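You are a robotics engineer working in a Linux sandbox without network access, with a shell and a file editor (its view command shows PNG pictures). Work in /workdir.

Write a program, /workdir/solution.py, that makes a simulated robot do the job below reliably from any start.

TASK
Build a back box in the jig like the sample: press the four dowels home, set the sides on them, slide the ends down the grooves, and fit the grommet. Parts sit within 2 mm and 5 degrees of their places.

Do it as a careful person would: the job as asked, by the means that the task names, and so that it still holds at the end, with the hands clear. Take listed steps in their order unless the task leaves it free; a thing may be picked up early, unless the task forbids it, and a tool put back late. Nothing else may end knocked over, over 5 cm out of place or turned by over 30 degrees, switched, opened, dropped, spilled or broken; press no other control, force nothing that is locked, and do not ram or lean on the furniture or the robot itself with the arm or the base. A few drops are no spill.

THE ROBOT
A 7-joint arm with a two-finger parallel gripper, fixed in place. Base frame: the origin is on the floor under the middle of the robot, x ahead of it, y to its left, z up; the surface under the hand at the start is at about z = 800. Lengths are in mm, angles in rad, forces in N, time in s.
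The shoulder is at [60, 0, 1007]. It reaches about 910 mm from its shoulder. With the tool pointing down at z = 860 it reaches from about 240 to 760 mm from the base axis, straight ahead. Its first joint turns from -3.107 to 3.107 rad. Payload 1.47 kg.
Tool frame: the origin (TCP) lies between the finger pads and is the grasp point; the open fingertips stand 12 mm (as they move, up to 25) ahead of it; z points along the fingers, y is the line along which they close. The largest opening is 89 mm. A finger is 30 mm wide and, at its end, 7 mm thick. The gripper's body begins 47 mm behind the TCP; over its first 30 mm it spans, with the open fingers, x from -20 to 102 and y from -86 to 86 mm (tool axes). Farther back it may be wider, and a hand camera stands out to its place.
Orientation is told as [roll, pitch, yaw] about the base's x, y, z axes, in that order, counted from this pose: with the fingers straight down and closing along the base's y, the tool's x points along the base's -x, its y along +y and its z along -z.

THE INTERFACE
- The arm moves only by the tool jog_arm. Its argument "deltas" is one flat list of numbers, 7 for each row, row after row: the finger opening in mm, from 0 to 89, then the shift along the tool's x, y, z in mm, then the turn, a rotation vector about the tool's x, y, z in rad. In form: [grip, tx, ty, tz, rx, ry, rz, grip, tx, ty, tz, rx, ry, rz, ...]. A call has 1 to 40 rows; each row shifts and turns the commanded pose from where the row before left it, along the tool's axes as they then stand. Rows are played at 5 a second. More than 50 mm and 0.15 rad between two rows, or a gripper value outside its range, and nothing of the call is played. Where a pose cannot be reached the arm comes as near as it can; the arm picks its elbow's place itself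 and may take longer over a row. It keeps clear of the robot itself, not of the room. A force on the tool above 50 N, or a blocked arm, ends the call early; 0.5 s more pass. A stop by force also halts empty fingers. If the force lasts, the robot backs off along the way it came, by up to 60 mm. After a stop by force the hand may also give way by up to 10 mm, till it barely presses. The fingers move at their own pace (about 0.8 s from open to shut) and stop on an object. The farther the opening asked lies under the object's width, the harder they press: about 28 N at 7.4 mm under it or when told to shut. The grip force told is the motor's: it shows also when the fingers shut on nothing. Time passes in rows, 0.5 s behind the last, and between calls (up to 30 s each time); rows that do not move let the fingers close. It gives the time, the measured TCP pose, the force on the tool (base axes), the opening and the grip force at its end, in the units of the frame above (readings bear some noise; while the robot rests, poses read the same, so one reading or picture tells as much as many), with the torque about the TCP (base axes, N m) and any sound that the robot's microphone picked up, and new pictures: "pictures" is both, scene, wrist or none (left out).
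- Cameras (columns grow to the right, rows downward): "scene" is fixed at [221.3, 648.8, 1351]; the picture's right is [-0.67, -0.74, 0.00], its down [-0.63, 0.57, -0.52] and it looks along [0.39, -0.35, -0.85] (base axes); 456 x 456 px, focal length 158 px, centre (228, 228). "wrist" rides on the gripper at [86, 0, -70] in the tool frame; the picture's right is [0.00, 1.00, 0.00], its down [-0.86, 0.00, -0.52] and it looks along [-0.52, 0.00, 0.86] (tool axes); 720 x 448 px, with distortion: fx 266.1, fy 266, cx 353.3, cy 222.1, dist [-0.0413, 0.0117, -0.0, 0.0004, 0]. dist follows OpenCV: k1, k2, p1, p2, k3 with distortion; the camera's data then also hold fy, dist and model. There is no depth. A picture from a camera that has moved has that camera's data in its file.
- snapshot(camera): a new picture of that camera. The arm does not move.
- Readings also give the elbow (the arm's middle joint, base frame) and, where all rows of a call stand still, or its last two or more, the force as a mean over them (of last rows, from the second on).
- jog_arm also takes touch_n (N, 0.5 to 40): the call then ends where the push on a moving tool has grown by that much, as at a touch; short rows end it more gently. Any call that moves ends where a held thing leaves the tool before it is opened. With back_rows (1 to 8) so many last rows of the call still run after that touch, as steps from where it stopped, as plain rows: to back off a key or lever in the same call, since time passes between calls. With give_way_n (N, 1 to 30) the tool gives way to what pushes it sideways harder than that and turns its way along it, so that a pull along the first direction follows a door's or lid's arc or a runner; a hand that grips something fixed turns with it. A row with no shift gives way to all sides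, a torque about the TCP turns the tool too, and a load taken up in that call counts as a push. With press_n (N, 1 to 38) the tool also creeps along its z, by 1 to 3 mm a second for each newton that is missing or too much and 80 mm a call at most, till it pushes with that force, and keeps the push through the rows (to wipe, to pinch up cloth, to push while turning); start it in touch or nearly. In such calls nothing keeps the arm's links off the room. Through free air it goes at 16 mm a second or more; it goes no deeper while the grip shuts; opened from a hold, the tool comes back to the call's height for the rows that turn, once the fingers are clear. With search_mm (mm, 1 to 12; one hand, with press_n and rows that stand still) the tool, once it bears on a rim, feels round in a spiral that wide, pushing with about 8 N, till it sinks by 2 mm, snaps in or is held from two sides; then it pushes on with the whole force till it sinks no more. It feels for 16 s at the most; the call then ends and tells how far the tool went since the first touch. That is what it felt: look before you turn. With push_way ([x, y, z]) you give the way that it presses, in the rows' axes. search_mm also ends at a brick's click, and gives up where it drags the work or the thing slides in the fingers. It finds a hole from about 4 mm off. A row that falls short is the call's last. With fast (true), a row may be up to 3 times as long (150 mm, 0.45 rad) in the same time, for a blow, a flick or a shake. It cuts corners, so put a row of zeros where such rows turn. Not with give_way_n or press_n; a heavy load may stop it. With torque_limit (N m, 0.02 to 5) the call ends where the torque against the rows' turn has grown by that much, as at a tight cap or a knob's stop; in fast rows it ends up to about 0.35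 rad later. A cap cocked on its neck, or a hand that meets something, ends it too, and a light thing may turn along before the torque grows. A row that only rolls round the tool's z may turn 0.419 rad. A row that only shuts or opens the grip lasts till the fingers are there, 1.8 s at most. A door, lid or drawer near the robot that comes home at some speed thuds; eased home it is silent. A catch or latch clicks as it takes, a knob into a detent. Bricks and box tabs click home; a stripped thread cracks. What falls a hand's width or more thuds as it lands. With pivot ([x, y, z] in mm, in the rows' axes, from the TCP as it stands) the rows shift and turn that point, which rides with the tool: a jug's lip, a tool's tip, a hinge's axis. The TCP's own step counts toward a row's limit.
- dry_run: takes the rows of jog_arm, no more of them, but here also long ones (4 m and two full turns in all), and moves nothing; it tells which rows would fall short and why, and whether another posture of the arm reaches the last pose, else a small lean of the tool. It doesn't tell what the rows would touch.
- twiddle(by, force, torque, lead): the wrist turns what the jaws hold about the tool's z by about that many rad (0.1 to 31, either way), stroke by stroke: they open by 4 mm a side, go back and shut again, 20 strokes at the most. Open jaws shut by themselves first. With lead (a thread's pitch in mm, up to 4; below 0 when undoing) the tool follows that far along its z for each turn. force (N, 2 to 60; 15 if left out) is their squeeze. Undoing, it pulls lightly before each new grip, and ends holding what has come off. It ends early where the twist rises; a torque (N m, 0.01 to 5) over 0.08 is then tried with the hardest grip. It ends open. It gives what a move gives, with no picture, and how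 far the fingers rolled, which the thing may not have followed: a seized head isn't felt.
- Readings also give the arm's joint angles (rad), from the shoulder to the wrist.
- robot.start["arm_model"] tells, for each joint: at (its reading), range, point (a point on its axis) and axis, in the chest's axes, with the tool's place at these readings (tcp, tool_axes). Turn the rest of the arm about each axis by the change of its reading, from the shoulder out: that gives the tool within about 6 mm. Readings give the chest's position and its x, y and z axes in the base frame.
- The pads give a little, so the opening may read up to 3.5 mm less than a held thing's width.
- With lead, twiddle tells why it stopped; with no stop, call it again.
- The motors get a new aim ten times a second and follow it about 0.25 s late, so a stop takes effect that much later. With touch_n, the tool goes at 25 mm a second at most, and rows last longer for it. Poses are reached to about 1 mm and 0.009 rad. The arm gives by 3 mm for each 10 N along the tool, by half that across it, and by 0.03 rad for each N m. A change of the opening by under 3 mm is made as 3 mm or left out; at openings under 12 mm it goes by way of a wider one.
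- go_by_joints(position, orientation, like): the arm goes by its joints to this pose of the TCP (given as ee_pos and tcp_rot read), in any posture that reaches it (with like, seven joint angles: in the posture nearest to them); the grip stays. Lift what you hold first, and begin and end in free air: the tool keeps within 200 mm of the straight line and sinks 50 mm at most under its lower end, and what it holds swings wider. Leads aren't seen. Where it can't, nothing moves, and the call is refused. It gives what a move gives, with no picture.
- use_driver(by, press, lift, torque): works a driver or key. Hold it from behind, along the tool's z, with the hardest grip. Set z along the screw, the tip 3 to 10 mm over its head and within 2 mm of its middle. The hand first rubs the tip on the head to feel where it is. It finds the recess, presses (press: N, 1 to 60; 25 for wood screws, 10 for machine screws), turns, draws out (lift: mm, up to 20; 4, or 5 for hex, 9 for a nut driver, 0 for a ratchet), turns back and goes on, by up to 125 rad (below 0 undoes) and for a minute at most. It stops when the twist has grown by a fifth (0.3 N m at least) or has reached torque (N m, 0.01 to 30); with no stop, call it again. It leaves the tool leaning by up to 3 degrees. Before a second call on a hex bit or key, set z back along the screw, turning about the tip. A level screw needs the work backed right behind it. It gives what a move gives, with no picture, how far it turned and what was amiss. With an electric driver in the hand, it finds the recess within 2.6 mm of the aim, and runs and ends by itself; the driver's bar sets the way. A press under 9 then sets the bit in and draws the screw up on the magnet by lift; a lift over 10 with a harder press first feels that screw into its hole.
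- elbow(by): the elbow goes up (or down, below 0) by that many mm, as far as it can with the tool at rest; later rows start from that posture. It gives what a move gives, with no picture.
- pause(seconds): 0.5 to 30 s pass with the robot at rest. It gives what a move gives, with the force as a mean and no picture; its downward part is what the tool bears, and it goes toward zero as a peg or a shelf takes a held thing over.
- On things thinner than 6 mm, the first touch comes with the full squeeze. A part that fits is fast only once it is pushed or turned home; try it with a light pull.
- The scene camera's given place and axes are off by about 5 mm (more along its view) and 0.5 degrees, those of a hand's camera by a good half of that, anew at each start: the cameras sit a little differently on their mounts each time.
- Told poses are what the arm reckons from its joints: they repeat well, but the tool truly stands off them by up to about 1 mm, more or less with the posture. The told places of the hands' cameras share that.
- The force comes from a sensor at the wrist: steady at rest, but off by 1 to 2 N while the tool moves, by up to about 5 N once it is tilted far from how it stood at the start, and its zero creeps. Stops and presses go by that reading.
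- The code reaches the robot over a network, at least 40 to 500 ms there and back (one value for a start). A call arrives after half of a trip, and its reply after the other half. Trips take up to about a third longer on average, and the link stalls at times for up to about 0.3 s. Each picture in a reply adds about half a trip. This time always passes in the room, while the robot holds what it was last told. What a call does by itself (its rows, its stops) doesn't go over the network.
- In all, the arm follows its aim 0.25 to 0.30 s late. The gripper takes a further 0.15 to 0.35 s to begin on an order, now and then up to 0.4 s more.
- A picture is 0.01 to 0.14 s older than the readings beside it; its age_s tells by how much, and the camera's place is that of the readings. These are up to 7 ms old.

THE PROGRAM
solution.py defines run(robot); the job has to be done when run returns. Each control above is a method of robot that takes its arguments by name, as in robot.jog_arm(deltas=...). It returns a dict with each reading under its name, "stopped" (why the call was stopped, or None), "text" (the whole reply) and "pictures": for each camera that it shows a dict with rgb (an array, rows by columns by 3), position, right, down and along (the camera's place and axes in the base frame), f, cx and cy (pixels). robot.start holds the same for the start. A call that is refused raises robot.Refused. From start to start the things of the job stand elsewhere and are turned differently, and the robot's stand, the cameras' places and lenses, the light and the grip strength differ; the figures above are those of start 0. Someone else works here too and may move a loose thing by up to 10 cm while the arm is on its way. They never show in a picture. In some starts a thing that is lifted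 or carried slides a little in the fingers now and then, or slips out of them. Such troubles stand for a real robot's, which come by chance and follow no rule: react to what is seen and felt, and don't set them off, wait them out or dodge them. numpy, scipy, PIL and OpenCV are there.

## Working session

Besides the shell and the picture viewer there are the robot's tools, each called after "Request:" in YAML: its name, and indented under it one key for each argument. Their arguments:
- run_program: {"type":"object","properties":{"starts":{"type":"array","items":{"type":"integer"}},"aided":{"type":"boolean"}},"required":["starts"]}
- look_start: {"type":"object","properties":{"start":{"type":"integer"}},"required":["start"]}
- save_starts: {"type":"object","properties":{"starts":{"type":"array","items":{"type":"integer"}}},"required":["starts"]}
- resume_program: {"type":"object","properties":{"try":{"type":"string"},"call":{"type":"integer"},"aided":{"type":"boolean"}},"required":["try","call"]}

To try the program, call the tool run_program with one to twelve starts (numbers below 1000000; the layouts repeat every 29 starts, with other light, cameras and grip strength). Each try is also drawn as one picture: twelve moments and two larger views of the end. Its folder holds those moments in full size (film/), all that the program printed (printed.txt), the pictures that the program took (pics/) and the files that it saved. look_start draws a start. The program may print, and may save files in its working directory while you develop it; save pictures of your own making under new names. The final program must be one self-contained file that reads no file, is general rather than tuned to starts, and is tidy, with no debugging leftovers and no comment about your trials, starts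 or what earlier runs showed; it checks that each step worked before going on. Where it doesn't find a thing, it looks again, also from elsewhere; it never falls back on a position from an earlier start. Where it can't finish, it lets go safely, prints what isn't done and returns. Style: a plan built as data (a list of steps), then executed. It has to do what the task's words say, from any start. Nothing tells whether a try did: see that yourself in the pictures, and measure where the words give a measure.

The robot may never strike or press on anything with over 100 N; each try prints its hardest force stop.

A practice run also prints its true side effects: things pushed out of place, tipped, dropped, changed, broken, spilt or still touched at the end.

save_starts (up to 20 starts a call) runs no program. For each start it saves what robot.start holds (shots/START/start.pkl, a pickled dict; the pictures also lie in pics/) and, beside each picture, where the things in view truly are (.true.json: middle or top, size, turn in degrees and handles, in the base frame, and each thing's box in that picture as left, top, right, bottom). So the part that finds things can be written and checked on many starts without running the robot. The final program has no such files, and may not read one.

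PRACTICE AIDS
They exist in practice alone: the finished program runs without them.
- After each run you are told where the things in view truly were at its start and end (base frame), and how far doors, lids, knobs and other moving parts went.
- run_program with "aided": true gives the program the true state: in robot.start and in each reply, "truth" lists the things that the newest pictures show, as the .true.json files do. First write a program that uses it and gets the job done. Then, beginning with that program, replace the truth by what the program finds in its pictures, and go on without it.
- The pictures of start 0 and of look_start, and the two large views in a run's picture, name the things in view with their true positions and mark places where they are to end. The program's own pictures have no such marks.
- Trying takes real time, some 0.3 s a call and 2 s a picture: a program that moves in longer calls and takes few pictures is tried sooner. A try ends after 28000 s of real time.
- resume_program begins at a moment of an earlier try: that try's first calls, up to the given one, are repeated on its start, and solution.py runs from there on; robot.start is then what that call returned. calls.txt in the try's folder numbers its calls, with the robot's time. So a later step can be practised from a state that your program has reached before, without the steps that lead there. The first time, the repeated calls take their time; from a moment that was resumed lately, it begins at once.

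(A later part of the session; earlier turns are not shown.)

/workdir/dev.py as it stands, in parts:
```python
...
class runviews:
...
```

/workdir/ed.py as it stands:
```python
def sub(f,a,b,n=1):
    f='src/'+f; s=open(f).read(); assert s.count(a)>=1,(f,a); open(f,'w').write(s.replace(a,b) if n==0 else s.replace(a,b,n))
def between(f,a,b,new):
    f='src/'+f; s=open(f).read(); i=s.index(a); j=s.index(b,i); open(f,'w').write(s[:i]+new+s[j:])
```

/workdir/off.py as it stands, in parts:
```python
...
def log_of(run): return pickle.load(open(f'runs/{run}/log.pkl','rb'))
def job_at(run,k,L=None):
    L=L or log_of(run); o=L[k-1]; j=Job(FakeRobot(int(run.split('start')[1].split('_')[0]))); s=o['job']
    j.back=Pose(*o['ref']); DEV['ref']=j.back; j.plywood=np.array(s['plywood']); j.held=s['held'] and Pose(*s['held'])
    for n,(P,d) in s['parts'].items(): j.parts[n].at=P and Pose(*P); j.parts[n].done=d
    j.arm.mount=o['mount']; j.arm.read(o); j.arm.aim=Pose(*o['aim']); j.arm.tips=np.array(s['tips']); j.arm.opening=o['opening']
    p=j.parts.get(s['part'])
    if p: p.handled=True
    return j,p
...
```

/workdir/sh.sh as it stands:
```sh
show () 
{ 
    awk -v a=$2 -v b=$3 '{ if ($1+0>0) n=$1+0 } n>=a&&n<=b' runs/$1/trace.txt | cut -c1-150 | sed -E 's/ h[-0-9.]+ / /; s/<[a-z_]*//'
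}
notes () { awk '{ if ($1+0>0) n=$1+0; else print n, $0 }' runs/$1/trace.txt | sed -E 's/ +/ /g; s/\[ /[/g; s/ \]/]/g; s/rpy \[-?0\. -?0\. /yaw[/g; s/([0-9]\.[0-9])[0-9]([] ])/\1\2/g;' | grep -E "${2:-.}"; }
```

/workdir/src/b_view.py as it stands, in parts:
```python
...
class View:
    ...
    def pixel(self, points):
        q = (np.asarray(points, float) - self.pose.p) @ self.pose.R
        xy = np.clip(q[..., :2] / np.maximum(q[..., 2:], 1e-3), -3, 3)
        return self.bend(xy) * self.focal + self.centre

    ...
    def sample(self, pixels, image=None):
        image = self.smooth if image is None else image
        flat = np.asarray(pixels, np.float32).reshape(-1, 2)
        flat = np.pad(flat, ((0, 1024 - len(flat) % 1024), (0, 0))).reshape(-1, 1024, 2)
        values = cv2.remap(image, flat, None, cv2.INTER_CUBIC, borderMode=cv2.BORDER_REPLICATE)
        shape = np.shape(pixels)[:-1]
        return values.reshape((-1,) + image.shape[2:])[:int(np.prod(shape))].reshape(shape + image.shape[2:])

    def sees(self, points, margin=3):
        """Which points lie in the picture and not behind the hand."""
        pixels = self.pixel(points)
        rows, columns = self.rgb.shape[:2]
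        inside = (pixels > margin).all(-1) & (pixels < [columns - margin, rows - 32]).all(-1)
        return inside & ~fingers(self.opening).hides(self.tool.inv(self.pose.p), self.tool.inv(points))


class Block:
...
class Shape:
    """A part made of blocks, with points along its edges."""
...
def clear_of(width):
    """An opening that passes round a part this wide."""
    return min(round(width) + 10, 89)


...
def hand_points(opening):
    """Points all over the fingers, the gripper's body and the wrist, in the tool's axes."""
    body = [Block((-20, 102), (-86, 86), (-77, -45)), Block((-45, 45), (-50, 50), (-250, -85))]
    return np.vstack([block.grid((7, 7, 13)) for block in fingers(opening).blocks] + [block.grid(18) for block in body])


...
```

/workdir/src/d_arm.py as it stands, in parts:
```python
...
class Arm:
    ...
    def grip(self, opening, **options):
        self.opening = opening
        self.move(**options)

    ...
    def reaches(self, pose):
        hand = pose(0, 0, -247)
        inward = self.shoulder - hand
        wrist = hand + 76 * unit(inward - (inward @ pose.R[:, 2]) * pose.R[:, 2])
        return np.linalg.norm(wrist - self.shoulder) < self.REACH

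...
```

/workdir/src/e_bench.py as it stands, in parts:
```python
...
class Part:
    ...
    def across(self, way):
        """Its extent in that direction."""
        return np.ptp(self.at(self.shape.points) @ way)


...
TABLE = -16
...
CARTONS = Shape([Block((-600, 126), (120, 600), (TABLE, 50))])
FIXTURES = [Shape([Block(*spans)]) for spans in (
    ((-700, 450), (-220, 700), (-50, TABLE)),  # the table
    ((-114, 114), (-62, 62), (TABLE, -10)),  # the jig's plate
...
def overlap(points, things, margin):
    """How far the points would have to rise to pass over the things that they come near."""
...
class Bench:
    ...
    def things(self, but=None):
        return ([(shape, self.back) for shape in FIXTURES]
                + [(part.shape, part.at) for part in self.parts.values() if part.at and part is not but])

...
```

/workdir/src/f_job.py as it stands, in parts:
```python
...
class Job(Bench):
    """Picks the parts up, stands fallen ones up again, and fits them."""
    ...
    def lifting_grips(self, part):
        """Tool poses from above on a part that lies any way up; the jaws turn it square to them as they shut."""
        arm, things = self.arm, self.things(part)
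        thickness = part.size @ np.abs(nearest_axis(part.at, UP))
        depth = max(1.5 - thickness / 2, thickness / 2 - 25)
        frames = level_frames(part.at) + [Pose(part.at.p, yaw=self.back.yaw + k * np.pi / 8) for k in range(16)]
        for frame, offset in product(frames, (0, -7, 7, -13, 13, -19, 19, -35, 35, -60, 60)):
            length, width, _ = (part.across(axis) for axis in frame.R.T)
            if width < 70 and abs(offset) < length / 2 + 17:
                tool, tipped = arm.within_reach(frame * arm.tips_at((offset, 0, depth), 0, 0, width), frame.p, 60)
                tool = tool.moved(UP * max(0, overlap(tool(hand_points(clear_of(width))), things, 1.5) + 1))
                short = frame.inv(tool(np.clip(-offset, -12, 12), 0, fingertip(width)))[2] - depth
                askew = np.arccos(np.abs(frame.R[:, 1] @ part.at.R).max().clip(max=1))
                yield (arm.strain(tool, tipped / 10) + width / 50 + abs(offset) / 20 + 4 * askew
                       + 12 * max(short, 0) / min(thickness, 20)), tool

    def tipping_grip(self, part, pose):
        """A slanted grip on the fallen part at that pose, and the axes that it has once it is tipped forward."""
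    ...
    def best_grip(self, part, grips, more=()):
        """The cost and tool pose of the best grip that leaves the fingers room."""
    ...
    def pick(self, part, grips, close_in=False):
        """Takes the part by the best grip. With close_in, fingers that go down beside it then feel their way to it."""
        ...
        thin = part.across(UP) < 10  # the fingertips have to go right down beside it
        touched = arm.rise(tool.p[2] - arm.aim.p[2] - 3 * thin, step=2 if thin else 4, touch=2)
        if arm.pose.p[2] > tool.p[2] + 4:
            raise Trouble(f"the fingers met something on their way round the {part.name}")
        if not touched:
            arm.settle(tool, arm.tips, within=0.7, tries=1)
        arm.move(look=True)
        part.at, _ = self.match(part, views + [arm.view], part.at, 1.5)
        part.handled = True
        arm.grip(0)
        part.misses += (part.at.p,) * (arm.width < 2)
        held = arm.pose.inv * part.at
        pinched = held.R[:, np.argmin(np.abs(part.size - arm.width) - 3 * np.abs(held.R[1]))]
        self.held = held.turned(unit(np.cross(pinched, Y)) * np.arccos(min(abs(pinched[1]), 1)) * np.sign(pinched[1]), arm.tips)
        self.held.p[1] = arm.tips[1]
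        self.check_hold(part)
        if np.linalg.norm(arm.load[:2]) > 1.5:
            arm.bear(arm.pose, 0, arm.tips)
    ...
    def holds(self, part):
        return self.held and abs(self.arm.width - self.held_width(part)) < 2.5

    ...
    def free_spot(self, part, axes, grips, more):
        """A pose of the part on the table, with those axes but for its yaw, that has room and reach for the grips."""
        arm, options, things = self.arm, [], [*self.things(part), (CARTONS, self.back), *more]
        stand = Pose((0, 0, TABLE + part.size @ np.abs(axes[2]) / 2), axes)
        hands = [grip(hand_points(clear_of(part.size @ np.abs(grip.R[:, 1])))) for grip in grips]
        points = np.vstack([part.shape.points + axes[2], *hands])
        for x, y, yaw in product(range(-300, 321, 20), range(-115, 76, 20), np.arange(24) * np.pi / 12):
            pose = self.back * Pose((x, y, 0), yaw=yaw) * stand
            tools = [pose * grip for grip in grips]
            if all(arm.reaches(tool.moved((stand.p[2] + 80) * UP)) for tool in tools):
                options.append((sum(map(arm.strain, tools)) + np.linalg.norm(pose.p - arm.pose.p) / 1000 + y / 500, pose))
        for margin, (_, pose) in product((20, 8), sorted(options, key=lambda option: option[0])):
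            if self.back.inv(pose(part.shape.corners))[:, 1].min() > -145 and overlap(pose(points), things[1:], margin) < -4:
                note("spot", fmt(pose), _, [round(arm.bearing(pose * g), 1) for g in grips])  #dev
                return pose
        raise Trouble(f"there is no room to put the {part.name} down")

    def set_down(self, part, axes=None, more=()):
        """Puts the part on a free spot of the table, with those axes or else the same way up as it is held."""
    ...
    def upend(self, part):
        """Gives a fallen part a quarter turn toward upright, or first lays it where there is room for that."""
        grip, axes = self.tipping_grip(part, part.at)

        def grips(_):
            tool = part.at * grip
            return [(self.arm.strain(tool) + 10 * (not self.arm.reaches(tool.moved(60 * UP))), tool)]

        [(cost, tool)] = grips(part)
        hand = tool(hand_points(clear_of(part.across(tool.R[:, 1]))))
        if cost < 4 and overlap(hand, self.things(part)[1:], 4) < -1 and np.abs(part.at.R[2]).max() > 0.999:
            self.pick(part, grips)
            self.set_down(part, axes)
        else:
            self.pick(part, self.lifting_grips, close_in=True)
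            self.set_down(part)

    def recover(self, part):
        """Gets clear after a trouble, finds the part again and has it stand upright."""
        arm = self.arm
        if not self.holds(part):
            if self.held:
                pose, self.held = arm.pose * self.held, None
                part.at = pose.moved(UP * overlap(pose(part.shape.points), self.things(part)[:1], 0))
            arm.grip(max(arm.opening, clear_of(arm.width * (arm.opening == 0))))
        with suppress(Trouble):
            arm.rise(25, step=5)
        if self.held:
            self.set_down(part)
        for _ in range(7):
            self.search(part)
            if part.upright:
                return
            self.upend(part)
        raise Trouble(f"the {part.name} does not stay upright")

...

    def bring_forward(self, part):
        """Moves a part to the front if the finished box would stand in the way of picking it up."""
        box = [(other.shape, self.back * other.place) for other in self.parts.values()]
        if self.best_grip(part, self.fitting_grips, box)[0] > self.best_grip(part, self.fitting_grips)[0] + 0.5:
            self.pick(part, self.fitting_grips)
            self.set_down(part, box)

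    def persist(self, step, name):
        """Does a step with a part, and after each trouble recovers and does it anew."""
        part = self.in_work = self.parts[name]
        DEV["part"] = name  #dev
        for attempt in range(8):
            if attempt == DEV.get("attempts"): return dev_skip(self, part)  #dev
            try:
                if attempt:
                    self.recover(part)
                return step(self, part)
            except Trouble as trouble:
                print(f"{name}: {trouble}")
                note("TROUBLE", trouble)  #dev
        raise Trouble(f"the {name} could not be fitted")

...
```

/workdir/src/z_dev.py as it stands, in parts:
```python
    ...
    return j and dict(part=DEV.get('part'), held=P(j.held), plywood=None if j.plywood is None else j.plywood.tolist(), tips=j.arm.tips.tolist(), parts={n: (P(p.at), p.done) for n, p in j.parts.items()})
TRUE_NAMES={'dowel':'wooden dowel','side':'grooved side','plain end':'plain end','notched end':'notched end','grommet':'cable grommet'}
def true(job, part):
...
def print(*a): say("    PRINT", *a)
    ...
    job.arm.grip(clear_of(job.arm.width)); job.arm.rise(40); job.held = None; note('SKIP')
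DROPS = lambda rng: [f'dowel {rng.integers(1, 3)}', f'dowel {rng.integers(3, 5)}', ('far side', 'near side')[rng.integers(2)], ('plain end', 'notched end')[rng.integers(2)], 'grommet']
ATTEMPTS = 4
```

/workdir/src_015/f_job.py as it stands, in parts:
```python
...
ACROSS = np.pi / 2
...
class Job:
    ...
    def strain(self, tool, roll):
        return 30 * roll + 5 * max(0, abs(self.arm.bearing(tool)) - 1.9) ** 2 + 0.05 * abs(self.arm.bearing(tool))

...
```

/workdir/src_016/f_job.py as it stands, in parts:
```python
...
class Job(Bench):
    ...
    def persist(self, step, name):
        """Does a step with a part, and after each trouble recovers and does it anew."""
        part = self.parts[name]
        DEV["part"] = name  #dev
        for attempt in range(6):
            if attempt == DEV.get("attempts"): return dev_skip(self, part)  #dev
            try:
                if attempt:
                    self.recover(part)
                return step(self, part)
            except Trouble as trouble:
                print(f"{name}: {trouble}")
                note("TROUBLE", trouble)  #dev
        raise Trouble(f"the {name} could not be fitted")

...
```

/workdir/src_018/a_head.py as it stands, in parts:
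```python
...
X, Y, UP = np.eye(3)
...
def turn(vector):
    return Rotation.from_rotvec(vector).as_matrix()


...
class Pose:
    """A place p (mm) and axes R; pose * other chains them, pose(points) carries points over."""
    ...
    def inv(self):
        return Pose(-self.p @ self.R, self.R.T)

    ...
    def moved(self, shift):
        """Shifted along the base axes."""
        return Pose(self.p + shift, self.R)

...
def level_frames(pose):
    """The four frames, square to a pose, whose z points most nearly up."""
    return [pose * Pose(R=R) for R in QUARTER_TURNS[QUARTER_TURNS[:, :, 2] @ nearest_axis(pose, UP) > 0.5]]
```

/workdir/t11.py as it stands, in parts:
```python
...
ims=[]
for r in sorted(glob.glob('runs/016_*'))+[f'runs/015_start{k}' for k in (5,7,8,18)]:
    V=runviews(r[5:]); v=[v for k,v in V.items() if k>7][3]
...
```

```bash
cd /workdir && cat > e1.py <<'E'
from ed import *
sub('f_job.py','if width < 70 and abs','if width < 87 and abs')
sub('f_job.py','part.shape.points + axes[2], *hands','part.shape.points, *hands')
between('f_job.py','''        grip, axes = self.tipping_grip(part, part.at)
''','    def recover(','''        grip, axes = self.tipping_grip(part, part.at)
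        arm, tool = self.arm, part.at * grip
        hand = tool(hand_points(clear_of(part.across(tool.R[:, 1]))))
        if (np.abs(part.at.R[2]).max() > 0.999 and overlap(hand, self.things(part)[1:], 4) < -1
                and arm.strain(tool) < 4 and arm.reaches(tool.moved(55 * UP))):
            self.pick(part, lambda _: [(0, part.at * grip)])
            self.set_down(part, axes)
            return
        for other in self.parts.values():
            loose = other is not part and not other.store and not other.done
            if (loose and overlap(part.at(part.shape.points), [(other.shape, other.at)], 35) > 0
                    and self.best_grip(part, self.lifting_grips)[0] > 6):
                self.persist(Job.move_aside, other.name)
        self.pick(part, self.lifting_grips, close_in=True)
        self.set_down(part)

''')
between('f_job.py','    def bring_forward(','    def persist(','''    def move_aside(self, part):
        self.pick(part, self.fitting_grips)
        self.set_down(part, more=[(WORK_AREA, self.back)])

    def bring_forward(self, part):
        """Moves a part to the front if the finished box would stand in the way of picking it up."""
        box = [(other.shape, self.back * other.place) for other in self.parts.values()]
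        if self.best_grip(part, self.fitting_grips, box)[0] > self.best_grip(part, self.fitting_grips)[0] + 0.5:
            self.move_aside(part)

''')
sub('e_bench.py','''FIXTURES = [''','''WORK_AREA = Shape([Block((-100, 100), (-170, 50), (TABLE, 42))])
FIXTURES = [''')
sub('f_job.py','part = self.in_work = self.parts[name]','part = self.parts[name]')
sub('f_job.py','''        part.handled = True
        arm.grip(0)''','''        self.in_work, part.handled = part, True
        arm.grip(0)''')
sub('z_dev.py','ATTEMPTS = 4','ATTEMPTS = None\nDROPS = lambda rng: []')
E
python3 e1.py; sh build.sh; cat > t1.py <<'E'
from off import *
for run in sorted(glob.glob('runs/016_*')):
    run=run[5:]; L=log_of(run); k=[i for i,o in enumerate(L,1) if o['job']['part']][0]; j,_=job_at(run,k,L)
    print(run[9:],end=' ')
    for name in ('far side','near side','plain end','notched end'):
        p=j.parts[name]
        for q in list(j.parts.values())[:list(j.parts).index(name)]: q.at=j.back*q.place
        keep=p.at; p.at=j.back*Pose((0,0,60),turn(ACROSS*X)); c,T=j.best_grip(p,j.lifting_grips); j.held=T.inv*p.at; j.arm.pose=T
        pose=p.at; axes=level_frames(pose)[0].R.T@pose.R; hold=j.held.inv; print('|',end='')
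        try:
            for _ in range(4):
                nxt=[] if axes[2,2]>.5 else [j.tipping_grip(p,Pose(R=axes))[0]]
                S=j.free_spot(p,axes,[hold]+nxt,()); print('%.0f:%.1f'%(j.back.inv(S.p)[0],sum(j.arm.strain(S*g) for g in [hold]+nxt)),end=' ')
                if not nxt: break
                hold,axes=j.tipping_grip(p,S); j.arm.pose=S*hold
        except Trouble as e: print('NO ROOM',end='')
    print()
E
python3 t1.py
```

```text
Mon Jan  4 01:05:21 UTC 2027
0 |300:0.3 260:0.1 280:0.1 |-240:0.2 -140:0.1 -200:0.1 |-180:0.1 -180:0.0 |-180:0.1 -180:0.0 
1 |300:0.4 260:0.1 280:0.1 |-240:0.2 -160:0.1 -180:0.1 |-180:0.1 -180:0.0 |-180:0.1 -180:0.0 
10 |-200:2.0 -140:0.1 -180:0.1 |-240:0.2 -140:0.1 -180:0.1 |-180:0.1 -180:0.0 |-180:0.1 -180:0.0 
11 |-240:0.6 100:0.1 200:0.1 |-200:0.2 100:0.1 200:0.1 |-180:0.1 -180:0.0 |-180:0.1 -180:0.0 
16 |-200:0.1 -200:1.5 -200:0.1 |-200:0.1 -200:1.5 -220:0.1 |-240:0.1 -240:0.1 |-240:0.1 -240:0.1 
20 |300:0.3 320:0.1 320:0.1 |-240:0.2 -160:0.1 -200:0.0 |-180:0.1 -180:0.0 |-180:0.1 -180:0.0 
21 |300:0.2 240:1.5 220:0.1 |-240:0.2 -260:1.5 -280:0.0 |-180:0.1 -180:0.1 |-180:0.1 -180:0.1 
22 |NO ROOM|-240:0.1 -280:1.6 -260:0.0 |-240:1.2 -240:0.1 |-240:1.2 -240:0.1 
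27 |-180:6.2 -200:1.5 -200:0.1 |-200:0.1 -200:1.5 -220:0.1 |-240:0.1 -240:0.0 |-240:0.1 -240:0.0 
28 |300:0.2 160:0.1 200:0.1 |-240:0.2 160:0.1 200:0.1 |-180:0.1 -180:0.1 |-180:0.1 -180:0.1 
3 |-240:0.3 -140:1.5 -200:0.1 |-240:0.2 -140:1.5 -200:0.1 |-240:0.5 -220:0.1 |-240:0.5 -220:0.1 
6 |320:3.5 240:1.5 220:0.1 |320:3.5 240:1.5 220:0.1 |320:0.1 320:0.1 |320:0.1 280:0.0 
```

```bash
cd /workdir && cat > t1.py <<'E'
from off import *
ims=[]
for run in sorted(glob.glob('runs/016_*')):
    V=runviews(run[5:]); ks=[k for k in V if V.log[k-1]['job']['plywood']][:4]; s=.29
    xs,ys=np.meshgrid(np.arange(-600,600,1/s),np.arange(100,-300,-1/s)); im=0; w=0
    for k in ks:
        v=V[k]; P=v.back(np.stack([xs,ys,TABLE+0*xs],-1)); m=v.sees(P)*1/(1+np.linalg.norm(P-v.pose.p,axis=-1)/400)**20; im=im+v.sample(v.pixel(P))*m[...,None]; w=w+m[...,None]
    im=im/(w+1e-30); im=(255*np.clip(im/np.percentile(im,99.5),0,1)**.7).astype(np.uint8)[...,::-1].copy()
    f=lambda x,y:(int((x+600)*s),int((100-y)*s)); cv2.rectangle(im,f(-400,90),f(420,-145),(0,255,255)); cv2.putText(im,run[14:],(3,110),0,.4,(255,255,255)); ims.append(im)
cv2.imwrite('v/nf.png',np.vstack([np.hstack(ims[i:i+3]) for i in range(0,len(ims),3)]))
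E
python3 t1.py
```

```text
(no output)
```

View /workdir/v/nf.png

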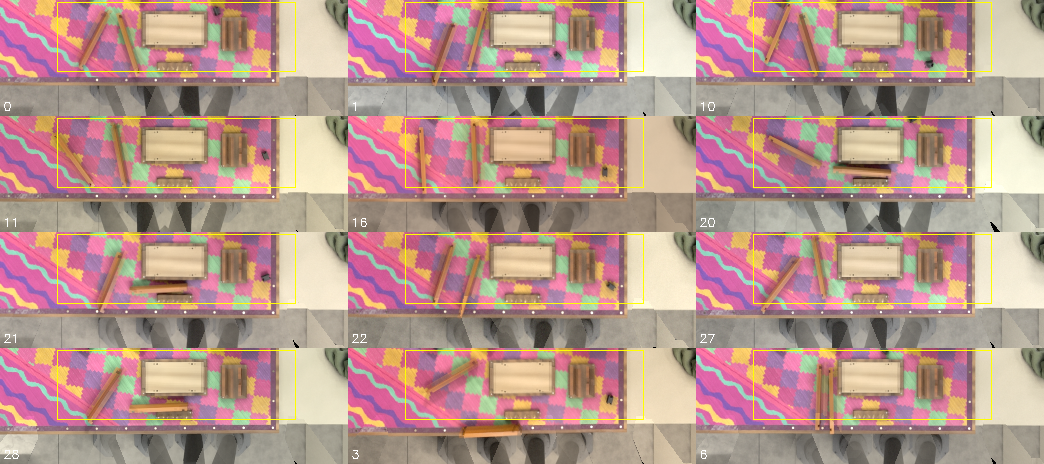

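```bash
cd /workdir && cat > e1.py <<'E'
from ed import *
sub('e_bench.py','((-700, 450), (-220, 700), (-50, TABLE))','((-700, 365), (-200, 700), (-50, TABLE))')
sub('e_bench.py','''FIXTURES = [''','''TABLE_TOP = Block((-450, 330), (-165, 110), (-50, 250))  # well within its edges
FIXTURES = [''')
sub('f_job.py','product(range(-300, 321, 20), range(-115, 76, 20),','product(range(-320, 281, 20), range(-135, 76, 20),')
sub('f_job.py','''if self.back.inv(pose(part.shape.corners))[:, 1].min() > -145 and overlap(pose(points), things[1:], margin) < -4:''','''if (TABLE_TOP.holds(self.back.inv(pose(part.shape.corners))).all()
                    and self.back.inv(pose(points))[:, 0].max() < 420 and overlap(pose(points), things[1:], margin) < -4):''')
E
python3 e1.py; sh build.sh
```

```text
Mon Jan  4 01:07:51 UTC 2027
```

Request:
run_program:
  starts: [3,6,22,21,16,1]
  aided: true

```text
start 3: the program ran to its end; ended at 1140 s after 362 calls; force stops 0; side effects: none; picture: runs/019_start3/film.png
truly, at the start (base frame, mm): grooved side middle [365.0, 461.0, 821.0], turned -47.0 degrees; grooved side middle [410.0, 677.0, 821.0], turned 161.0 degrees; plain end middle [668.0, 343.0, 825.0], turned -49.0 degrees; notched end middle [699.0, 306.0, 825.0], turned -49.0 degrees; cable grommet middle [698.0, 212.0, 813.0], turned 116.0 degrees; wooden dowel middle [437.0, 443.0, 817.0], turned -49.0 degrees; wooden dowel middle [457.0, 420.0, 817.0], turned -49.0 degrees; wooden dowel middle [476.0, 397.0, 817.0], turned -49.0 degrees; wooden dowel middle [496.0, 374.0, 817.0], turned -49.0 degrees
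truly, at the end (base frame, mm): grooved side middle [595.0, 518.0, 837.0], turned 131.0 degrees; grooved side middle [425.0, 786.0, 806.0], turned 171.0 degrees; plain end middle [668.0, 343.0, 825.0], turned -49.0 degrees; notched end middle [699.0, 306.0, 825.0], turned -49.0 degrees; cable grommet middle [698.0, 212.0, 813.0], turned 116.0 degrees; wooden dowel middle [488.0, 508.0, 820.0], turned -22.0 degrees; wooden dowel middle [569.0, 414.0, 820.0], turned -48.0 degrees; plywood back middle [562.0, 490.0, 811.0], turned -49.0 degrees; four-switch carton middle [622.0, 670.0, 815.0], turned 95.0 degrees; two-socket carton middle [617.0, 728.0, 815.0], turned 94.0 degrees; three-socket carton middle [714.0, 671.0, 829.0], turned -87.0 degrees; sample box middle [837.0, 430.0, 826.0], turned -49.0 degrees; two-socket carton middle [613.0, 787.0, 815.0], turned -85.0 degrees
truly, parts that move: shipping carton lid turns from 0 (shut) to 170 (open) degrees: -0 at the start, -0 to -0 on the way, -0 at the end

start 6: the program ran to its end; ended at 748 s after 323 calls; force stops 0; side effects: none; picture: runs/019_start6/film.png
truly, at the start (base frame, mm): grooved side middle [342.0, 620.0, 821.0], turned 43.0 degrees; grooved side middle [324.0, 657.0, 821.0], turned -139.0 degrees; plain end middle [595.0, 423.0, 825.0], turned -48.0 degrees; notched end middle [627.0, 388.0, 825.0], turned -48.0 degrees; cable grommet middle [585.0, 592.0, 813.0], turned 179.0 degrees; wooden dowel middle [362.0, 517.0, 817.0], turned -48.0 degrees; wooden dowel middle [382.0, 494.0, 817.0], turned -48.0 degrees; wooden dowel middle [402.0, 472.0, 817.0], turned -48.0 degrees; wooden dowel middle [422.0, 450.0, 817.0], turned -48.0 degrees
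truly, at the end (base frame, mm): grooved side middle [517.0, 597.0, 837.0], turned 132.0 degrees; grooved side middle [452.0, 537.0, 837.0], turned -48.0 degrees; plain end middle [425.0, 632.0, 837.0], turned -48.0 degrees; notched end middle [543.0, 501.0, 837.0], turned -48.0 degrees; cable grommet middle [543.0, 501.0, 844.0], turned 133.0 degrees; plywood back middle [484.0, 567.0, 811.0], turned -48.0 degrees; four-switch carton middle [540.0, 749.0, 815.0], turned 96.0 degrees; two-socket carton middle [533.0, 807.0, 815.0], turned 96.0 degrees; three-socket carton middle [632.0, 753.0, 829.0], turned -86.0 degrees; sample box middle [762.0, 515.0, 826.0], turned -48.0 degrees; two-socket carton middle [411.0, 885.0, 815.0], turned -84.0 degrees; two-socket carton middle [527.0, 866.0, 815.0], turned -84.0 degrees
truly, parts that move: shipping carton lid turns from 0 (shut) to 170 (open) degrees: -0 at the start, -0 to -0 on the way, -0 at the end

start 22: the program ran to its end; ended at 615 s after 285 calls; force stops 1, the hardest at 51 N; side effects: none; picture: runs/019_start22/film.png
truly, at the start (base frame, mm): grooved side middle [331.0, 621.0, 821.0], turned 24.0 degrees; grooved side middle [293.0, 716.0, 821.0], turned 23.0 degrees; plain end middle [612.0, 390.0, 825.0], turned -49.0 degrees; notched end middle [644.0, 353.0, 825.0], turned -49.0 degrees; cable grommet middle [642.0, 255.0, 813.0], turned -173.0 degrees; wooden dowel middle [381.0, 489.0, 817.0], turned -49.0 degrees; wooden dowel middle [401.0, 466.0, 817.0], turned -49.0 degrees; wooden dowel middle [421.0, 443.0, 817.0], turned -49.0 degrees; wooden dowel middle [440.0, 421.0, 817.0], turned -49.0 degrees; plywood back middle [505.0, 536.0, 811.0], turned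 -49.0 degrees
truly, at the end (base frame, mm): grooved side middle [539.0, 565.0, 837.0], turned 131.0 degrees; grooved side middle [472.0, 507.0, 837.0], turned -49.0 degrees; plain end middle [447.0, 602.0, 837.0], turned -49.0 degrees; notched end middle [563.0, 470.0, 837.0], turned -49.0 degrees; cable grommet middle [563.0, 469.0, 844.0], turned 131.0 degrees; plywood back middle [505.0, 536.0, 811.0], turned -49.0 degrees; four-switch carton middle [565.0, 716.0, 815.0], turned 95.0 degrees; two-socket carton middle [560.0, 775.0, 815.0], turned 94.0 degrees; three-socket carton middle [657.0, 718.0, 829.0], turned -87.0 degrees; sample box middle [781.0, 477.0, 826.0], turned -49.0 degrees; two-socket carton middle [440.0, 856.0, 815.0], turned -85.0 degrees; two-socket carton middle [555.0, 834.0, 815.0], turned -85.0 degrees
truly, parts that move: shipping carton lid turns from 0 (shut) to 170 (open) degrees: -0 at the start, -0 to -0 on the way, -0 at the end

start 21: the program ran to its end; ended at 626 s after 285 calls; force stops 1, the hardest at 60 N; side effects: none; picture: runs/019_start21/film.png
truly, at the start (base frame, mm): grooved side middle [218.0, 685.0, 821.0], turned -155.0 degrees; grooved side middle [325.0, 555.0, 821.0], turned 141.0 degrees; plain end middle [547.0, 448.0, 825.0], turned -43.0 degrees; notched end middle [582.0, 415.0, 825.0], turned -43.0 degrees; cable grommet middle [617.0, 332.0, 813.0], turned 70.0 degrees; wooden dowel middle [306.0, 522.0, 817.0], turned -43.0 degrees; wooden dowel middle [328.0, 501.0, 817.0], turned -43.0 degrees; wooden dowel middle [350.0, 481.0, 817.0], turned -43.0 degrees; wooden dowel middle [372.0, 460.0, 817.0], turned -43.0 degrees
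truly, at the end (base frame, mm): grooved side middle [395.0, 550.0, 837.0], turned -43.0 degrees; grooved side middle [455.0, 614.0, 837.0], turned 137.0 degrees; plain end middle [360.0, 642.0, 837.0], turned -43.0 degrees; notched end middle [489.0, 522.0, 837.0], turned -43.0 degrees; cable grommet middle [489.0, 522.0, 844.0], turned 137.0 degrees; plywood back middle [425.0, 582.0, 811.0], turned -43.0 degrees; four-switch carton middle [464.0, 768.0, 815.0], turned 101.0 degrees; two-socket carton middle [453.0, 826.0, 815.0], turned 101.0 degrees; three-socket carton middle [556.0, 780.0, 829.0], turned -81.0 degrees; sample box middle [705.0, 553.0, 826.0], turned -43.0 degrees; two-socket carton middle [325.0, 894.0, 815.0], turned -79.0 degrees; two-socket carton middle [442.0, 884.0, 815.0], turned -79.0 degrees
truly, parts that move: shipping carton lid turns from 0 (shut) to 170 (open) degrees: -0 at the start, -0 to -0 on the way, -0 at the end

start 16: the program ran to its end; ended at 605 s after 273 calls; force stops 0; side effects: none; picture: runs/019_start16/film.png
truly, at the start (base frame, mm): grooved side middle [450.0, 544.0, 821.0], turned -136.0 degrees; grooved side middle [317.0, 666.0, 821.0], turned 44.0 degrees; plain end middle [685.0, 293.0, 825.0], turned -49.0 degrees; notched end middle [717.0, 257.0, 825.0], turned -49.0 degrees; cable grommet middle [697.0, 168.0, 813.0], turned 129.0 degrees; wooden dowel middle [453.0, 390.0, 817.0], turned -49.0 degrees; wooden dowel middle [473.0, 368.0, 817.0], turned -49.0 degrees; wooden dowel middle [493.0, 345.0, 817.0], turned -49.0 degrees; wooden dowel middle [513.0, 323.0, 817.0], turned -49.0 degrees
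truly, at the end (base frame, mm): grooved side middle [610.0, 468.0, 837.0], turned 131.0 degrees; grooved side middle [543.0, 410.0, 837.0], turned -49.0 degrees; plain end middle [518.0, 504.0, 837.0], turned -49.0 degrees; notched end middle [634.0, 372.0, 837.0], turned -49.0 degrees; cable grommet middle [635.0, 372.0, 844.0], turned 131.0 degrees; plywood back middle [577.0, 439.0, 811.0], turned -49.0 degrees; four-switch carton middle [635.0, 619.0, 815.0], turned 95.0 degrees; two-socket carton middle [629.0, 678.0, 815.0], turned 95.0 degrees; three-socket carton middle [728.0, 622.0, 829.0], turned -87.0 degrees; sample box middle [853.0, 382.0, 826.0], turned -49.0 degrees; two-socket carton middle [509.0, 758.0, 815.0], turned -85.0 degrees; two-socket carton middle [625.0, 737.0, 815.0], turned -85.0 degrees
truly, parts that move: shipping carton lid turns from 0 (shut) to 170 (open) degrees: -0 at the start, -0 to -0 on the way, -0 at the end

start 1: the program ran to its end; ended at 678 s after 314 calls; force stops 1, the hardest at 52 N; side effects: none; picture: runs/019_start1/film.png
truly, at the start (base frame, mm): grooved side middle [244.0, 558.0, 821.0], turned 37.0 degrees; grooved side middle [119.0, 595.0, 821.0], turned 32.0 degrees; plain end middle [513.0, 358.0, 825.0], turned -38.0 degrees; notched end middle [550.0, 328.0, 825.0], turned -38.0 degrees; cable grommet middle [420.0, 339.0, 813.0], turned -171.0 degrees; wooden dowel middle [267.0, 412.0, 817.0], turned -38.0 degrees; wooden dowel middle [291.0, 393.0, 817.0], turned -38.0 degrees; wooden dowel middle [314.0, 375.0, 817.0], turned -38.0 degrees; wooden dowel middle [338.0, 356.0, 817.0], turned -38.0 degrees; plywood back middle [380.0, 482.0, 811.0], turned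 -38.0 degrees; sample box middle [662.0, 476.0, 826.0], turned -38.0 degrees; four-switch carton middle [405.0, 670.0, 815.0], turned 106.0 degrees; three-socket carton middle [495.0, 689.0, 829.0], turned -76.0 degrees
truly, at the end (base frame, mm): grooved side middle [407.0, 516.0, 837.0], turned 142.0 degrees; grooved side middle [353.0, 447.0, 837.0], turned -39.0 degrees; plain end middle [311.0, 536.0, 837.0], turned -38.0 degrees; notched end middle [449.0, 427.0, 837.0], turned -38.0 degrees; cable grommet middle [449.0, 427.0, 844.0], turned 141.0 degrees; plywood back middle [380.0, 482.0, 811.0], turned -38.0 degrees; four-switch carton middle [405.0, 670.0, 815.0], turned 106.0 degrees; two-socket carton middle [389.0, 727.0, 815.0], turned 105.0 degrees; three-socket carton middle [495.0, 689.0, 829.0], turned -76.0 degrees; sample box middle [662.0, 476.0, 826.0], turned -38.0 degrees; two-socket carton middle [256.0, 784.0, 815.0], turned -74.0 degrees; two-socket carton middle [373.0, 784.0, 815.0], turned -74.0 degrees
truly, parts that move: shipping carton lid turns from 0 (shut) to 170 (open) degrees: -0 at the start, -0 to -0 on the way, -0 at the end
```

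```bash
cd /workdir && . ./sh.sh; python3 rec.py '019_*' '.' | cut -c1-500; echo; grep -h "passed its" runs/019_*/trace.txt | grep -v TROUBLE | cut -c1-130; grep -h ELBOW runs/019_start16/trace.txt | head -3 | cut -c1-250; grep -c ELBOW runs/019_*/trace.txt | tr '\n' ' '; for r in 1 6 16 21 22; do echo -n "$r: "; grep -h "final" runs/019_start$r/trace.txt | awk '{printf "%s ", $NF}'; echo; done
```

```text
1 dowel 3: 99:!stopped in row 5:  110:F(-15,-125,1 r0 p0 y90)0.94 e1 t0 g0.0
3 dowel 3: 98:!stopped in row 13: 106:F(-69,-97,-13 r-1 p90 y100)0.77 e0 t90 g0.5 spot(-220,-115 y0) 124:F(-219,-117,-11 r-31 p82 y178)0.88 e1 t90 g0.7 spot(-260,-135 y0) 141:F(-263,-137,-13 r-4 p90 y58)0.90 e0 t90 g0.2 spot(-260,-135 y0) 159:F(-260,-135,-13 r69 p90 y-66)0.74 e0 t90 g0.0 spot(-280,-135 y15) 177:F(-280,-135,-3 r-0 p-0 y90)0.85 e0 t180 g0.0
3 near side: 278:!stopped in row 9:  286:F(-244,30,-10 r90 p0 y-129)0.86 e1 t90 g10.4 291:!is not in fingers 299:F(-266,48,-10 r90 p-0 y-128)0.85 e0 t90 g14.7 306:!is not in fingers 314:F(-284,62,-10 r90 p-0 y-131)0.80 e0 t90 g18.6 321:!is not in fingers 329:F(-301,77,-10 r90 p-0 y-137)0.84 e0 t90 g23.9 336:!is not in fingers 344:F(-314,89,-10 r90 p0 y-140)0.85 e0 t90 g28.6 344:!fingers can't get  352:F(-314,89,-10 r90 p-0 y-140)0.83 e0 t90 g28.6 352:!fingers can't get  360:F(-314,89,-10 r90 p0 

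51 bear<drive_dowel [-61.8 43.4 43.1] a[0.0 0.0 0.0] z[-0.2 -0.2] h89.9 F[0.2 -0.8 2.1] T[-0.01 -0.02 0.00] w 0.0 STOP 3: F passed
55 bear<drive_dowel [-60.9 41.0 42.8] a[0.0 0.0 0.0] z[-2.2 7.2] h90.1 F[0.1 -1.5 2.6] T[-0.00 -0.01 0.00] w 0.0 STOP 2: F passed 
48 bear<drive_dowel [-59.4 40.2 42.3] a[0.0 0.0 0.0] z[-2.5 9.4] h90.2 F[0.9 -2.0 28.5] T[-0.04 0.01 0.01] w 0.0 STOP 4: F passed 
    ELBOW -0.8 [0.74, -0.527, -0.391, 2.176, -0.194, 1.461, -2.723]  of reach, approached as far as the arm can: row 1 chest position: [-0.0, 0.0, 1007.0] chest axes: [[1.0, 0.0, 0.0], [0.0, 1.0, 0.0], [0.0, 0.0, 1.0]]
    ELBOW -0.54 [0.944, 0.733, -0.354, 1.271, 0.253, 1.18, 1.428]  of reach, approached as far as the arm can: row 1 chest position: [-0.0, 0.0, 1007.0] chest axes: [[1.0, 0.0, 0.0], [0.0, 1.0, 0.0], [0.0, 0.0, 1.0]]
    ELBOW -0.5 [0.527, 0.712, -0.34, 1.321, 0.241, 1.148, 0.908]  of reach, approached as far as the arm can: row 1 chest position: [-0.0, 0.0, 1007.0] chest axes: [[1.0, 0.0, 0.0], [0.0, 1.0, 0.0], [0.0, 0.0, 1.0]]
runs/019_start1/trace.txt:8 runs/019_start16/trace.txt:3 runs/019_start21/trace.txt:2 runs/019_start22/trace.txt:1 runs/019_start3/trace.txt:5 runs/019_start6/trace.txt:3 1: 0.98 0.89 0.91 0.92 0.74 
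6: 0.98 0.89 0.89 0.93 0.75 
16: 0.97 0.9 0.93 0.86 0.78 
21: 0.9 0.94 0.93 0.89 0.82 
22: 0.98 0.89 0.92 0.89 0.75 
```

```bash
cd /workdir && . ./sh.sh; show 019_start1 42 53 | cut -c1-115; show 019_start22 42 48| cut -c1-115; show 019_start1 96 100 | cut -c1-135; show 019_start3 274 290 | grep -v match | cut -c1-135;  grep -h "snap\|click" runs/019_*/trace.txt -B1 | grep "^[0-9]* bear<dr" | grep -v "snap\|click" | sed -E 's/.*F\[[^ ]+ [^ ]+ ([^]]+)\].*/\1/' | tr '\n' ' '
```

```text
42 grip [-62.2 43.8 60.3] a[-0.3 0.6 0.2] z[-0.1 0.1] F[-0.1 -0.0 0.0] T[0.00 -0.02 -0.01] w 0.0   
43 travel [-62.2 43.8 60.3] a[-0.3 0.2 0.2] z[-0.1 0.1] F[-0.1 -0.0 0.1] T[-0.00 -0.01 0.00] w 0.0   
44 rise [-62.0 43.7 50.6] a[-0.4 0.2 0.0] z[0.1 -0.3] F[0.1 -0.2 0.8] T[0.04 0.00 0.00] w 0.0 STOP 9: F changed by 
    proud 7.63
45 bear [-61.8 44.0 49.6] a[-0.3 -1.3 -3.2] z[0.0 0.0] F[-0.1 0.0 4.3] T[0.02 -0.03 0.00] w 0.0   
46 bear [-61.9 43.3 49.1] a[-0.1 -2.2 -7.0] z[0.0 0.3] F[0.3 0.1 7.6] T[0.02 -0.03 0.00] w 0.0   
47 bear [-61.8 43.4 48.4] a[0.2 -3.0 -10.5] z[-0.1 0.0] F[0.2 0.1 11.7] T[-0.02 -0.03 0.00] w 0.0   
48 bear [-61.4 43.8 47.7] a[0.0 -4.3 -14.0] z[0.5 -0.2] F[0.6 0.2 16.4] T[0.04 -0.05 0.00] w 0.0   
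49 bear [-61.6 43.8 46.2] a[0.4 -5.5 -16.7] z[-0.2 -0.2] F[0.7 0.1 19.6] T[0.02 0.00 0.00] w 0.0   
50 bear [-61.0 43.0 45.7] a[0.1 -5.9 -20.4] z[-0.2 0.1] F[0.9 0.3 22.9] T[0.02 -0.01 0.00] w 0.0   
51 bear [-61.8 43.4 43.1] a[0.0 0.0 0.0] z[-0.2 -0.2] F[0.2 -0.8 2.1] T[-0.01 -0.02 0.00] w 0.0 STOP 3: F passed it
52 press_home [-61.9 43.5 43.1] a[0.1 -0.1 0.0] z[-0.2 0.0] F[-0.3 0.8 2.4] T[0.00 -0.02 0.00] w 0.0   
53 rise [-61.6 43.1 51.7] a[-0.2 0.3 0.9] z[-0.2 -0.1] F[-0.0 0.1 0.1] T[0.00 -0.02 0.00] w 0.0   
42 bear [-60.1 39.4 49.0] a[-0.4 -0.3 -3.8] z[-2.2 9.6] F[0.2 -0.4 4.1] T[-0.02 0.01 0.01] w 0.0   
43 bear [-59.7 40.3 48.8] a[-0.1 -1.3 -8.8] z[-2.3 8.8] F[0.4 -1.4 8.6] T[-0.05 0.00 0.00] w 0.0   
44 bear [-58.6 40.8 48.1] a[-1.1 -2.5 -13.5] z[-2.1 9.4] F[1.4 -1.7 13.5] T[-0.04 -0.02 0.01] w 0.0   
45 bear [-60.0 41.0 47.3] a[-0.1 -3.4 -18.1] z[-2.4 9.4] F[0.8 -0.9 16.9] T[-0.02 0.01 0.01] w 0.0   
46 bear [-59.5 41.0 45.6] a[0.0 -4.2 -21.6] z[-2.4 9.2] F[0.4 -0.9 20.4] T[-0.03 0.01 0.00] w 0.0   
47 bear [-60.1 41.0 45.5] a[0.6 -5.4 -26.5] z[-2.0 9.5] F[0.5 -0.7 24.9] T[-0.00 0.01 0.01] w 0.0   
48 bear [-59.4 40.2 42.3] a[0.0 0.0 0.0] z[-2.5 9.4] F[0.9 -2.0 28.5] T[-0.04 0.01 0.01] w 0.0 STOP 4: F passed its
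96 pick [-16.0 -124.5 27.8] a[0.4 -0.3 0.2] z[0.2 -0.2] F[0.1 0.2 0.1] T[-0.04 -0.00 0.00] w 16.0   PIC
    match dowel 3 [ -14.94 -124.87    1.  ] rpy [ 0.  0. 90.] 0.74 1.0
97 grip [-15.7 -124.6 27.6] a[0.1 -0.2 0.4] z[0.3 -0.2] F[0.5 0.2 0.0] T[-0.02 -0.00 0.00] w 6.0   
98 rise [-16.1 -124.5 40.2] a[0.5 -0.3 -0.2] z[0.2 -0.1] F[0.3 0.1 -0.1] T[-0.02 0.03 0.00] w 6.0   
99 travel [-26.2 -107.7 57.2] a[0.0 0.0 0.0] z[0.3 -0.2] F[-0.0 -0.0 -0.3] T[0.00 0.00 0.00] w 0.0 STOP 5: the held thing left the tool
    PRINT dowel 3: stopped in row 5: the held thing left the tool; the commanded pose is now the measured one
    TROUBLE stopped in row 5: the held thing left the tool; the commanded pose is now the measured one
100 grip [-26.2 -107.4 57.5] a[0.0 -0.4 -0.3] z[0.2 -0.2] F[0.0 -0.0 -0.1] T[0.00 0.00 0.00] w 10.0   
274 rise [-237.3 -0.0 25.3] a[-0.1 -0.6 0.9] z[-3.7 10.9] F[0.3 0.0 -0.0] T[-0.02 0.03 0.00] w 30.0   
275 pick [-237.5 0.2 26.0] a[0.1 -0.9 0.2] z[-3.6 11.1] F[0.1 0.1 0.0] T[-0.04 0.02 0.01] w 30.0   PIC
276 grip [-237.5 0.2 26.0] a[0.1 -0.9 0.2] z[-3.6 11.1] F[0.0 0.1 0.1] T[-0.01 0.02 0.01] w 12.0   
277 rise [-237.3 -0.0 37.5] a[-0.1 -0.6 0.7] z[-3.6 11.1] F[0.1 0.1 -0.6] T[-0.02 0.02 0.01] w 12.0   
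278 travel [-189.3 -9.8 77.4] a[0.0 0.0 0.0] z[-6.5 6.6] F[-0.0 0.3 -0.3] T[-0.06 -0.02 0.00] w 0.0 STOP 9: the held thing left the too
    PRINT near side: stopped in row 9: the held thing left the tool; the commanded pose is now the measured one
    TROUBLE stopped in row 9: the held thing left the tool; the commanded pose is now the measured one
279 grip [-189.1 -9.5 77.4] a[-0.2 -0.4 0.0] z[-6.6 6.8] F[-0.0 0.1 0.1] T[-0.03 -0.00 0.00] w 10.0   
280 rise [-189.2 -9.2 102.0] a[-0.0 -0.6 0.4] z[-6.6 6.8] F[0.1 0.1 0.0] T[-0.01 -0.02 0.00] w 10.0   
281 travel [-198.0 -26.4 153.4] a[0.2 -0.1 0.4] z[-3.0 8.6] F[0.1 0.2 -0.2] T[-0.06 0.00 0.01] w 88.8   PIC
282 travel [-177.4 -49.5 148.4] a[0.2 0.0 0.1] z[-7.1 21.1] F[0.2 -0.3 0.1] T[0.01 0.01 0.00] w 88.8   PIC
283 travel [-175.3 -18.9 153.5] a[0.2 0.2 0.3] z[-3.0 8.5] F[0.2 0.1 -0.1] T[-0.04 0.03 0.02] w 88.8   PIC
284 travel [-228.1 7.2 84.6] a[0.4 -0.8 0.0] z[-5.0 13.0] F[0.0 -0.1 0.0] T[-0.01 -0.00 0.00] w 88.8   PIC
285 travel [-226.7 -13.1 77.6] a[-0.6 0.1 -0.1] z[-8.5 20.6] F[0.1 -0.2 0.2] T[-0.01 -0.02 0.00] w 88.8   PIC
286 travel [-240.3 1.9 84.2] a[0.0 -0.5 0.4] z[-5.2 12.7] F[-0.1 -0.2 -0.2] T[0.03 -0.03 -0.01] w 88.8   PIC
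    FOUND near side [-244.13   29.81  -10.  ] rpy [  90.      0.   -129.06] 0.86 true [-1. -0.  0.] yaw -129 tilt 90
    grip [-13.75   3.96   1.29] rpy [-74.2    1.26 170.93] 10.39
287 travel [-233.9 34.1 48.9] a[0.0 -0.0 -0.1] z[-6.3 16.8] F[-0.0 0.1 0.0] T[-0.03 -0.01 0.00] w 58.0   PIC
288 settle [-234.0 34.1 36.8] a[0.1 -0.3 -0.0] z[-6.3 16.8] F[-0.0 0.0 0.1] T[-0.03 -0.00 -0.01] w 58.0   
289 rise [-233.8 34.4 17.9] a[-0.1 -0.6 -0.1] z[-6.3 16.8] F[-0.3 -0.1 0.0] T[0.01 -0.05 0.00] w 58.0   
290 pick [-233.8 34.4 18.2] a[-0.1 -0.6 -0.4] z[-6.3 16.8] F[-0.2 -0.0 -0.0] T[0.01 -0.05 0.00] w 58.0   PIC
22.9 19.1 18.5 23.0 23.2 13.7 13.6 15.1 33.0 23.9 13.4 23.8 24.9 31.8 20.0 19.0 15.7 19.9 15.0 24.6 29.9 28.8 23.7 18.5 
```

```bash
cd /workdir && cat > t1.py <<'E'
from off import *
run='019_start3'; L=log_of(run)
for k in (135,142,153,160):
    j,p=job_at(run,k,L); g,_=j.tipping_grip(p,p.at); T=p.at*g; a=j.arm
    print(k,L[k-1]['who'],j.back.inv(p.at.p),(j.back.inv*p.at).R[:,2],p.at.R[2],overlap(T(hand_points(16)),j.things(p)[1:],4),a.strain(T),a.reaches(T.moved(55*UP)))
E
python3 t1.py; . ./sh.sh; show 019_start3 124 136 | cut -c1-120 | grep -v match
```

```text
135 rise<let_go [-260. -135.  -13.] [-0.5  -0.87 -0.  ] [-1.  0. -0.] -100.0 0.052391689762617016 True
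142 travel<go [-263.18 -136.51  -13.  ] [0.48 0.88 0.  ] [-1. -0.  0.] 15.152426949008248 0.4582471848584577 False
153 travel<go [-260. -135.  -13.] [-0.71 -0.71 -0.  ] [-1. -0. -0.] -100.0 0.06563439553883581 True
160 travel<go [-260.06 -134.85  -13.  ] [-0.71 -0.71  0.  ] [-1.  0.  0.] -100.0 0.06577922079883365 True
124 travel [-234.0 -138.8 58.8] a[0.2 -0.5 -0.4] z[-0.2 -0.0] F[-0.2 -0.2 -0.2] T[0.05 -0.05 0.00] w 88.8   PIC
    FOUND dowel 3 [-219.2 -116.9  -11.4] rpy [-30.84  81.8  177.58] 0.88 true [-0. -0. -1.] yaw 119 tilt 90
    grip [ 1.43 -0.01  7.01] rpy [ 0. 90.  0.] 0.69
125 travel [-221.7 -119.7 41.2] a[-0.3 -0.4 -0.1] z[-8.1 0.5] F[-0.1 -0.3 -0.1] T[0.07 -0.02 -0.01] w 15.6   PIC
126 settle [-219.6 -118.9 28.1] a[0.1 -0.4 0.7] z[-8.1 0.3] F[-0.1 -0.3 0.1] T[0.05 -0.06 -0.02] w 15.6   
127 rise [-220.3 -118.4 12.5] a[0.8 -0.8 0.0] z[-8.0 0.2] F[0.1 -0.6 0.9] T[0.02 -0.01 0.01] w 15.6 STOP 10: F changed b
128 pick [-220.2 -118.2 12.5] a[0.7 -1.0 0.0] z[-8.1 0.3] F[-0.1 -0.3 0.6] T[-0.00 0.01 0.01] w 15.6   PIC
129 grip [-220.2 -118.2 12.5] a[0.7 -1.0 0.0] z[-8.1 0.3] F[-0.1 -0.1 0.4] T[-0.01 -0.01 0.01] w 5.6   
130 rise [-220.3 -118.6 24.5] a[0.7 -0.7 0.0] z[-8.1 0.3] F[-0.0 0.1 0.1] T[-0.02 0.01 0.01] w 5.6   
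    spot [-260. -135.  -13.] rpy [120.  90.   0.] -0.11 [np.float64(-1.0), np.float64(-1.0)]
131 travel [-264.6 -140.5 30.3] a[0.6 -0.8 0.2] z[0.1 -0.1] F[0.2 -0.0 -0.2] T[-0.00 0.04 0.03] w 5.6   
132 rise [-264.6 -140.7 13.3] a[0.3 -0.3 0.0] z[0.1 -0.1] F[-0.0 0.3 0.3] T[-0.05 -0.01 -0.01] w 5.6 STOP 14: F changed 
133 set_down [-264.5 -140.6 13.4] a[0.3 -0.4 -0.1] z[0.1 -0.1] F[-0.1 0.2 0.0] T[-0.06 -0.00 -0.01] w 5.6   PIC
134 grip [-264.6 -140.7 13.4] a[0.3 -0.3 -0.1] z[0.1 -0.1] F[-0.1 0.2 0.0] T[-0.02 -0.01 -0.01] w 16.0   
135 rise [-264.6 -140.3 25.5] a[0.4 -0.8 -0.5] z[0.0 0.0] F[-0.2 0.0 0.0] T[-0.03 -0.02 -0.02] w 16.0   
136 travel [-256.3 -135.5 96.0] a[-0.2 0.2 -0.1] z[-0.0 0.3] F[-0.3 0.0 0.1] T[-0.02 -0.05 -0.01] w 88.8   PIC
```

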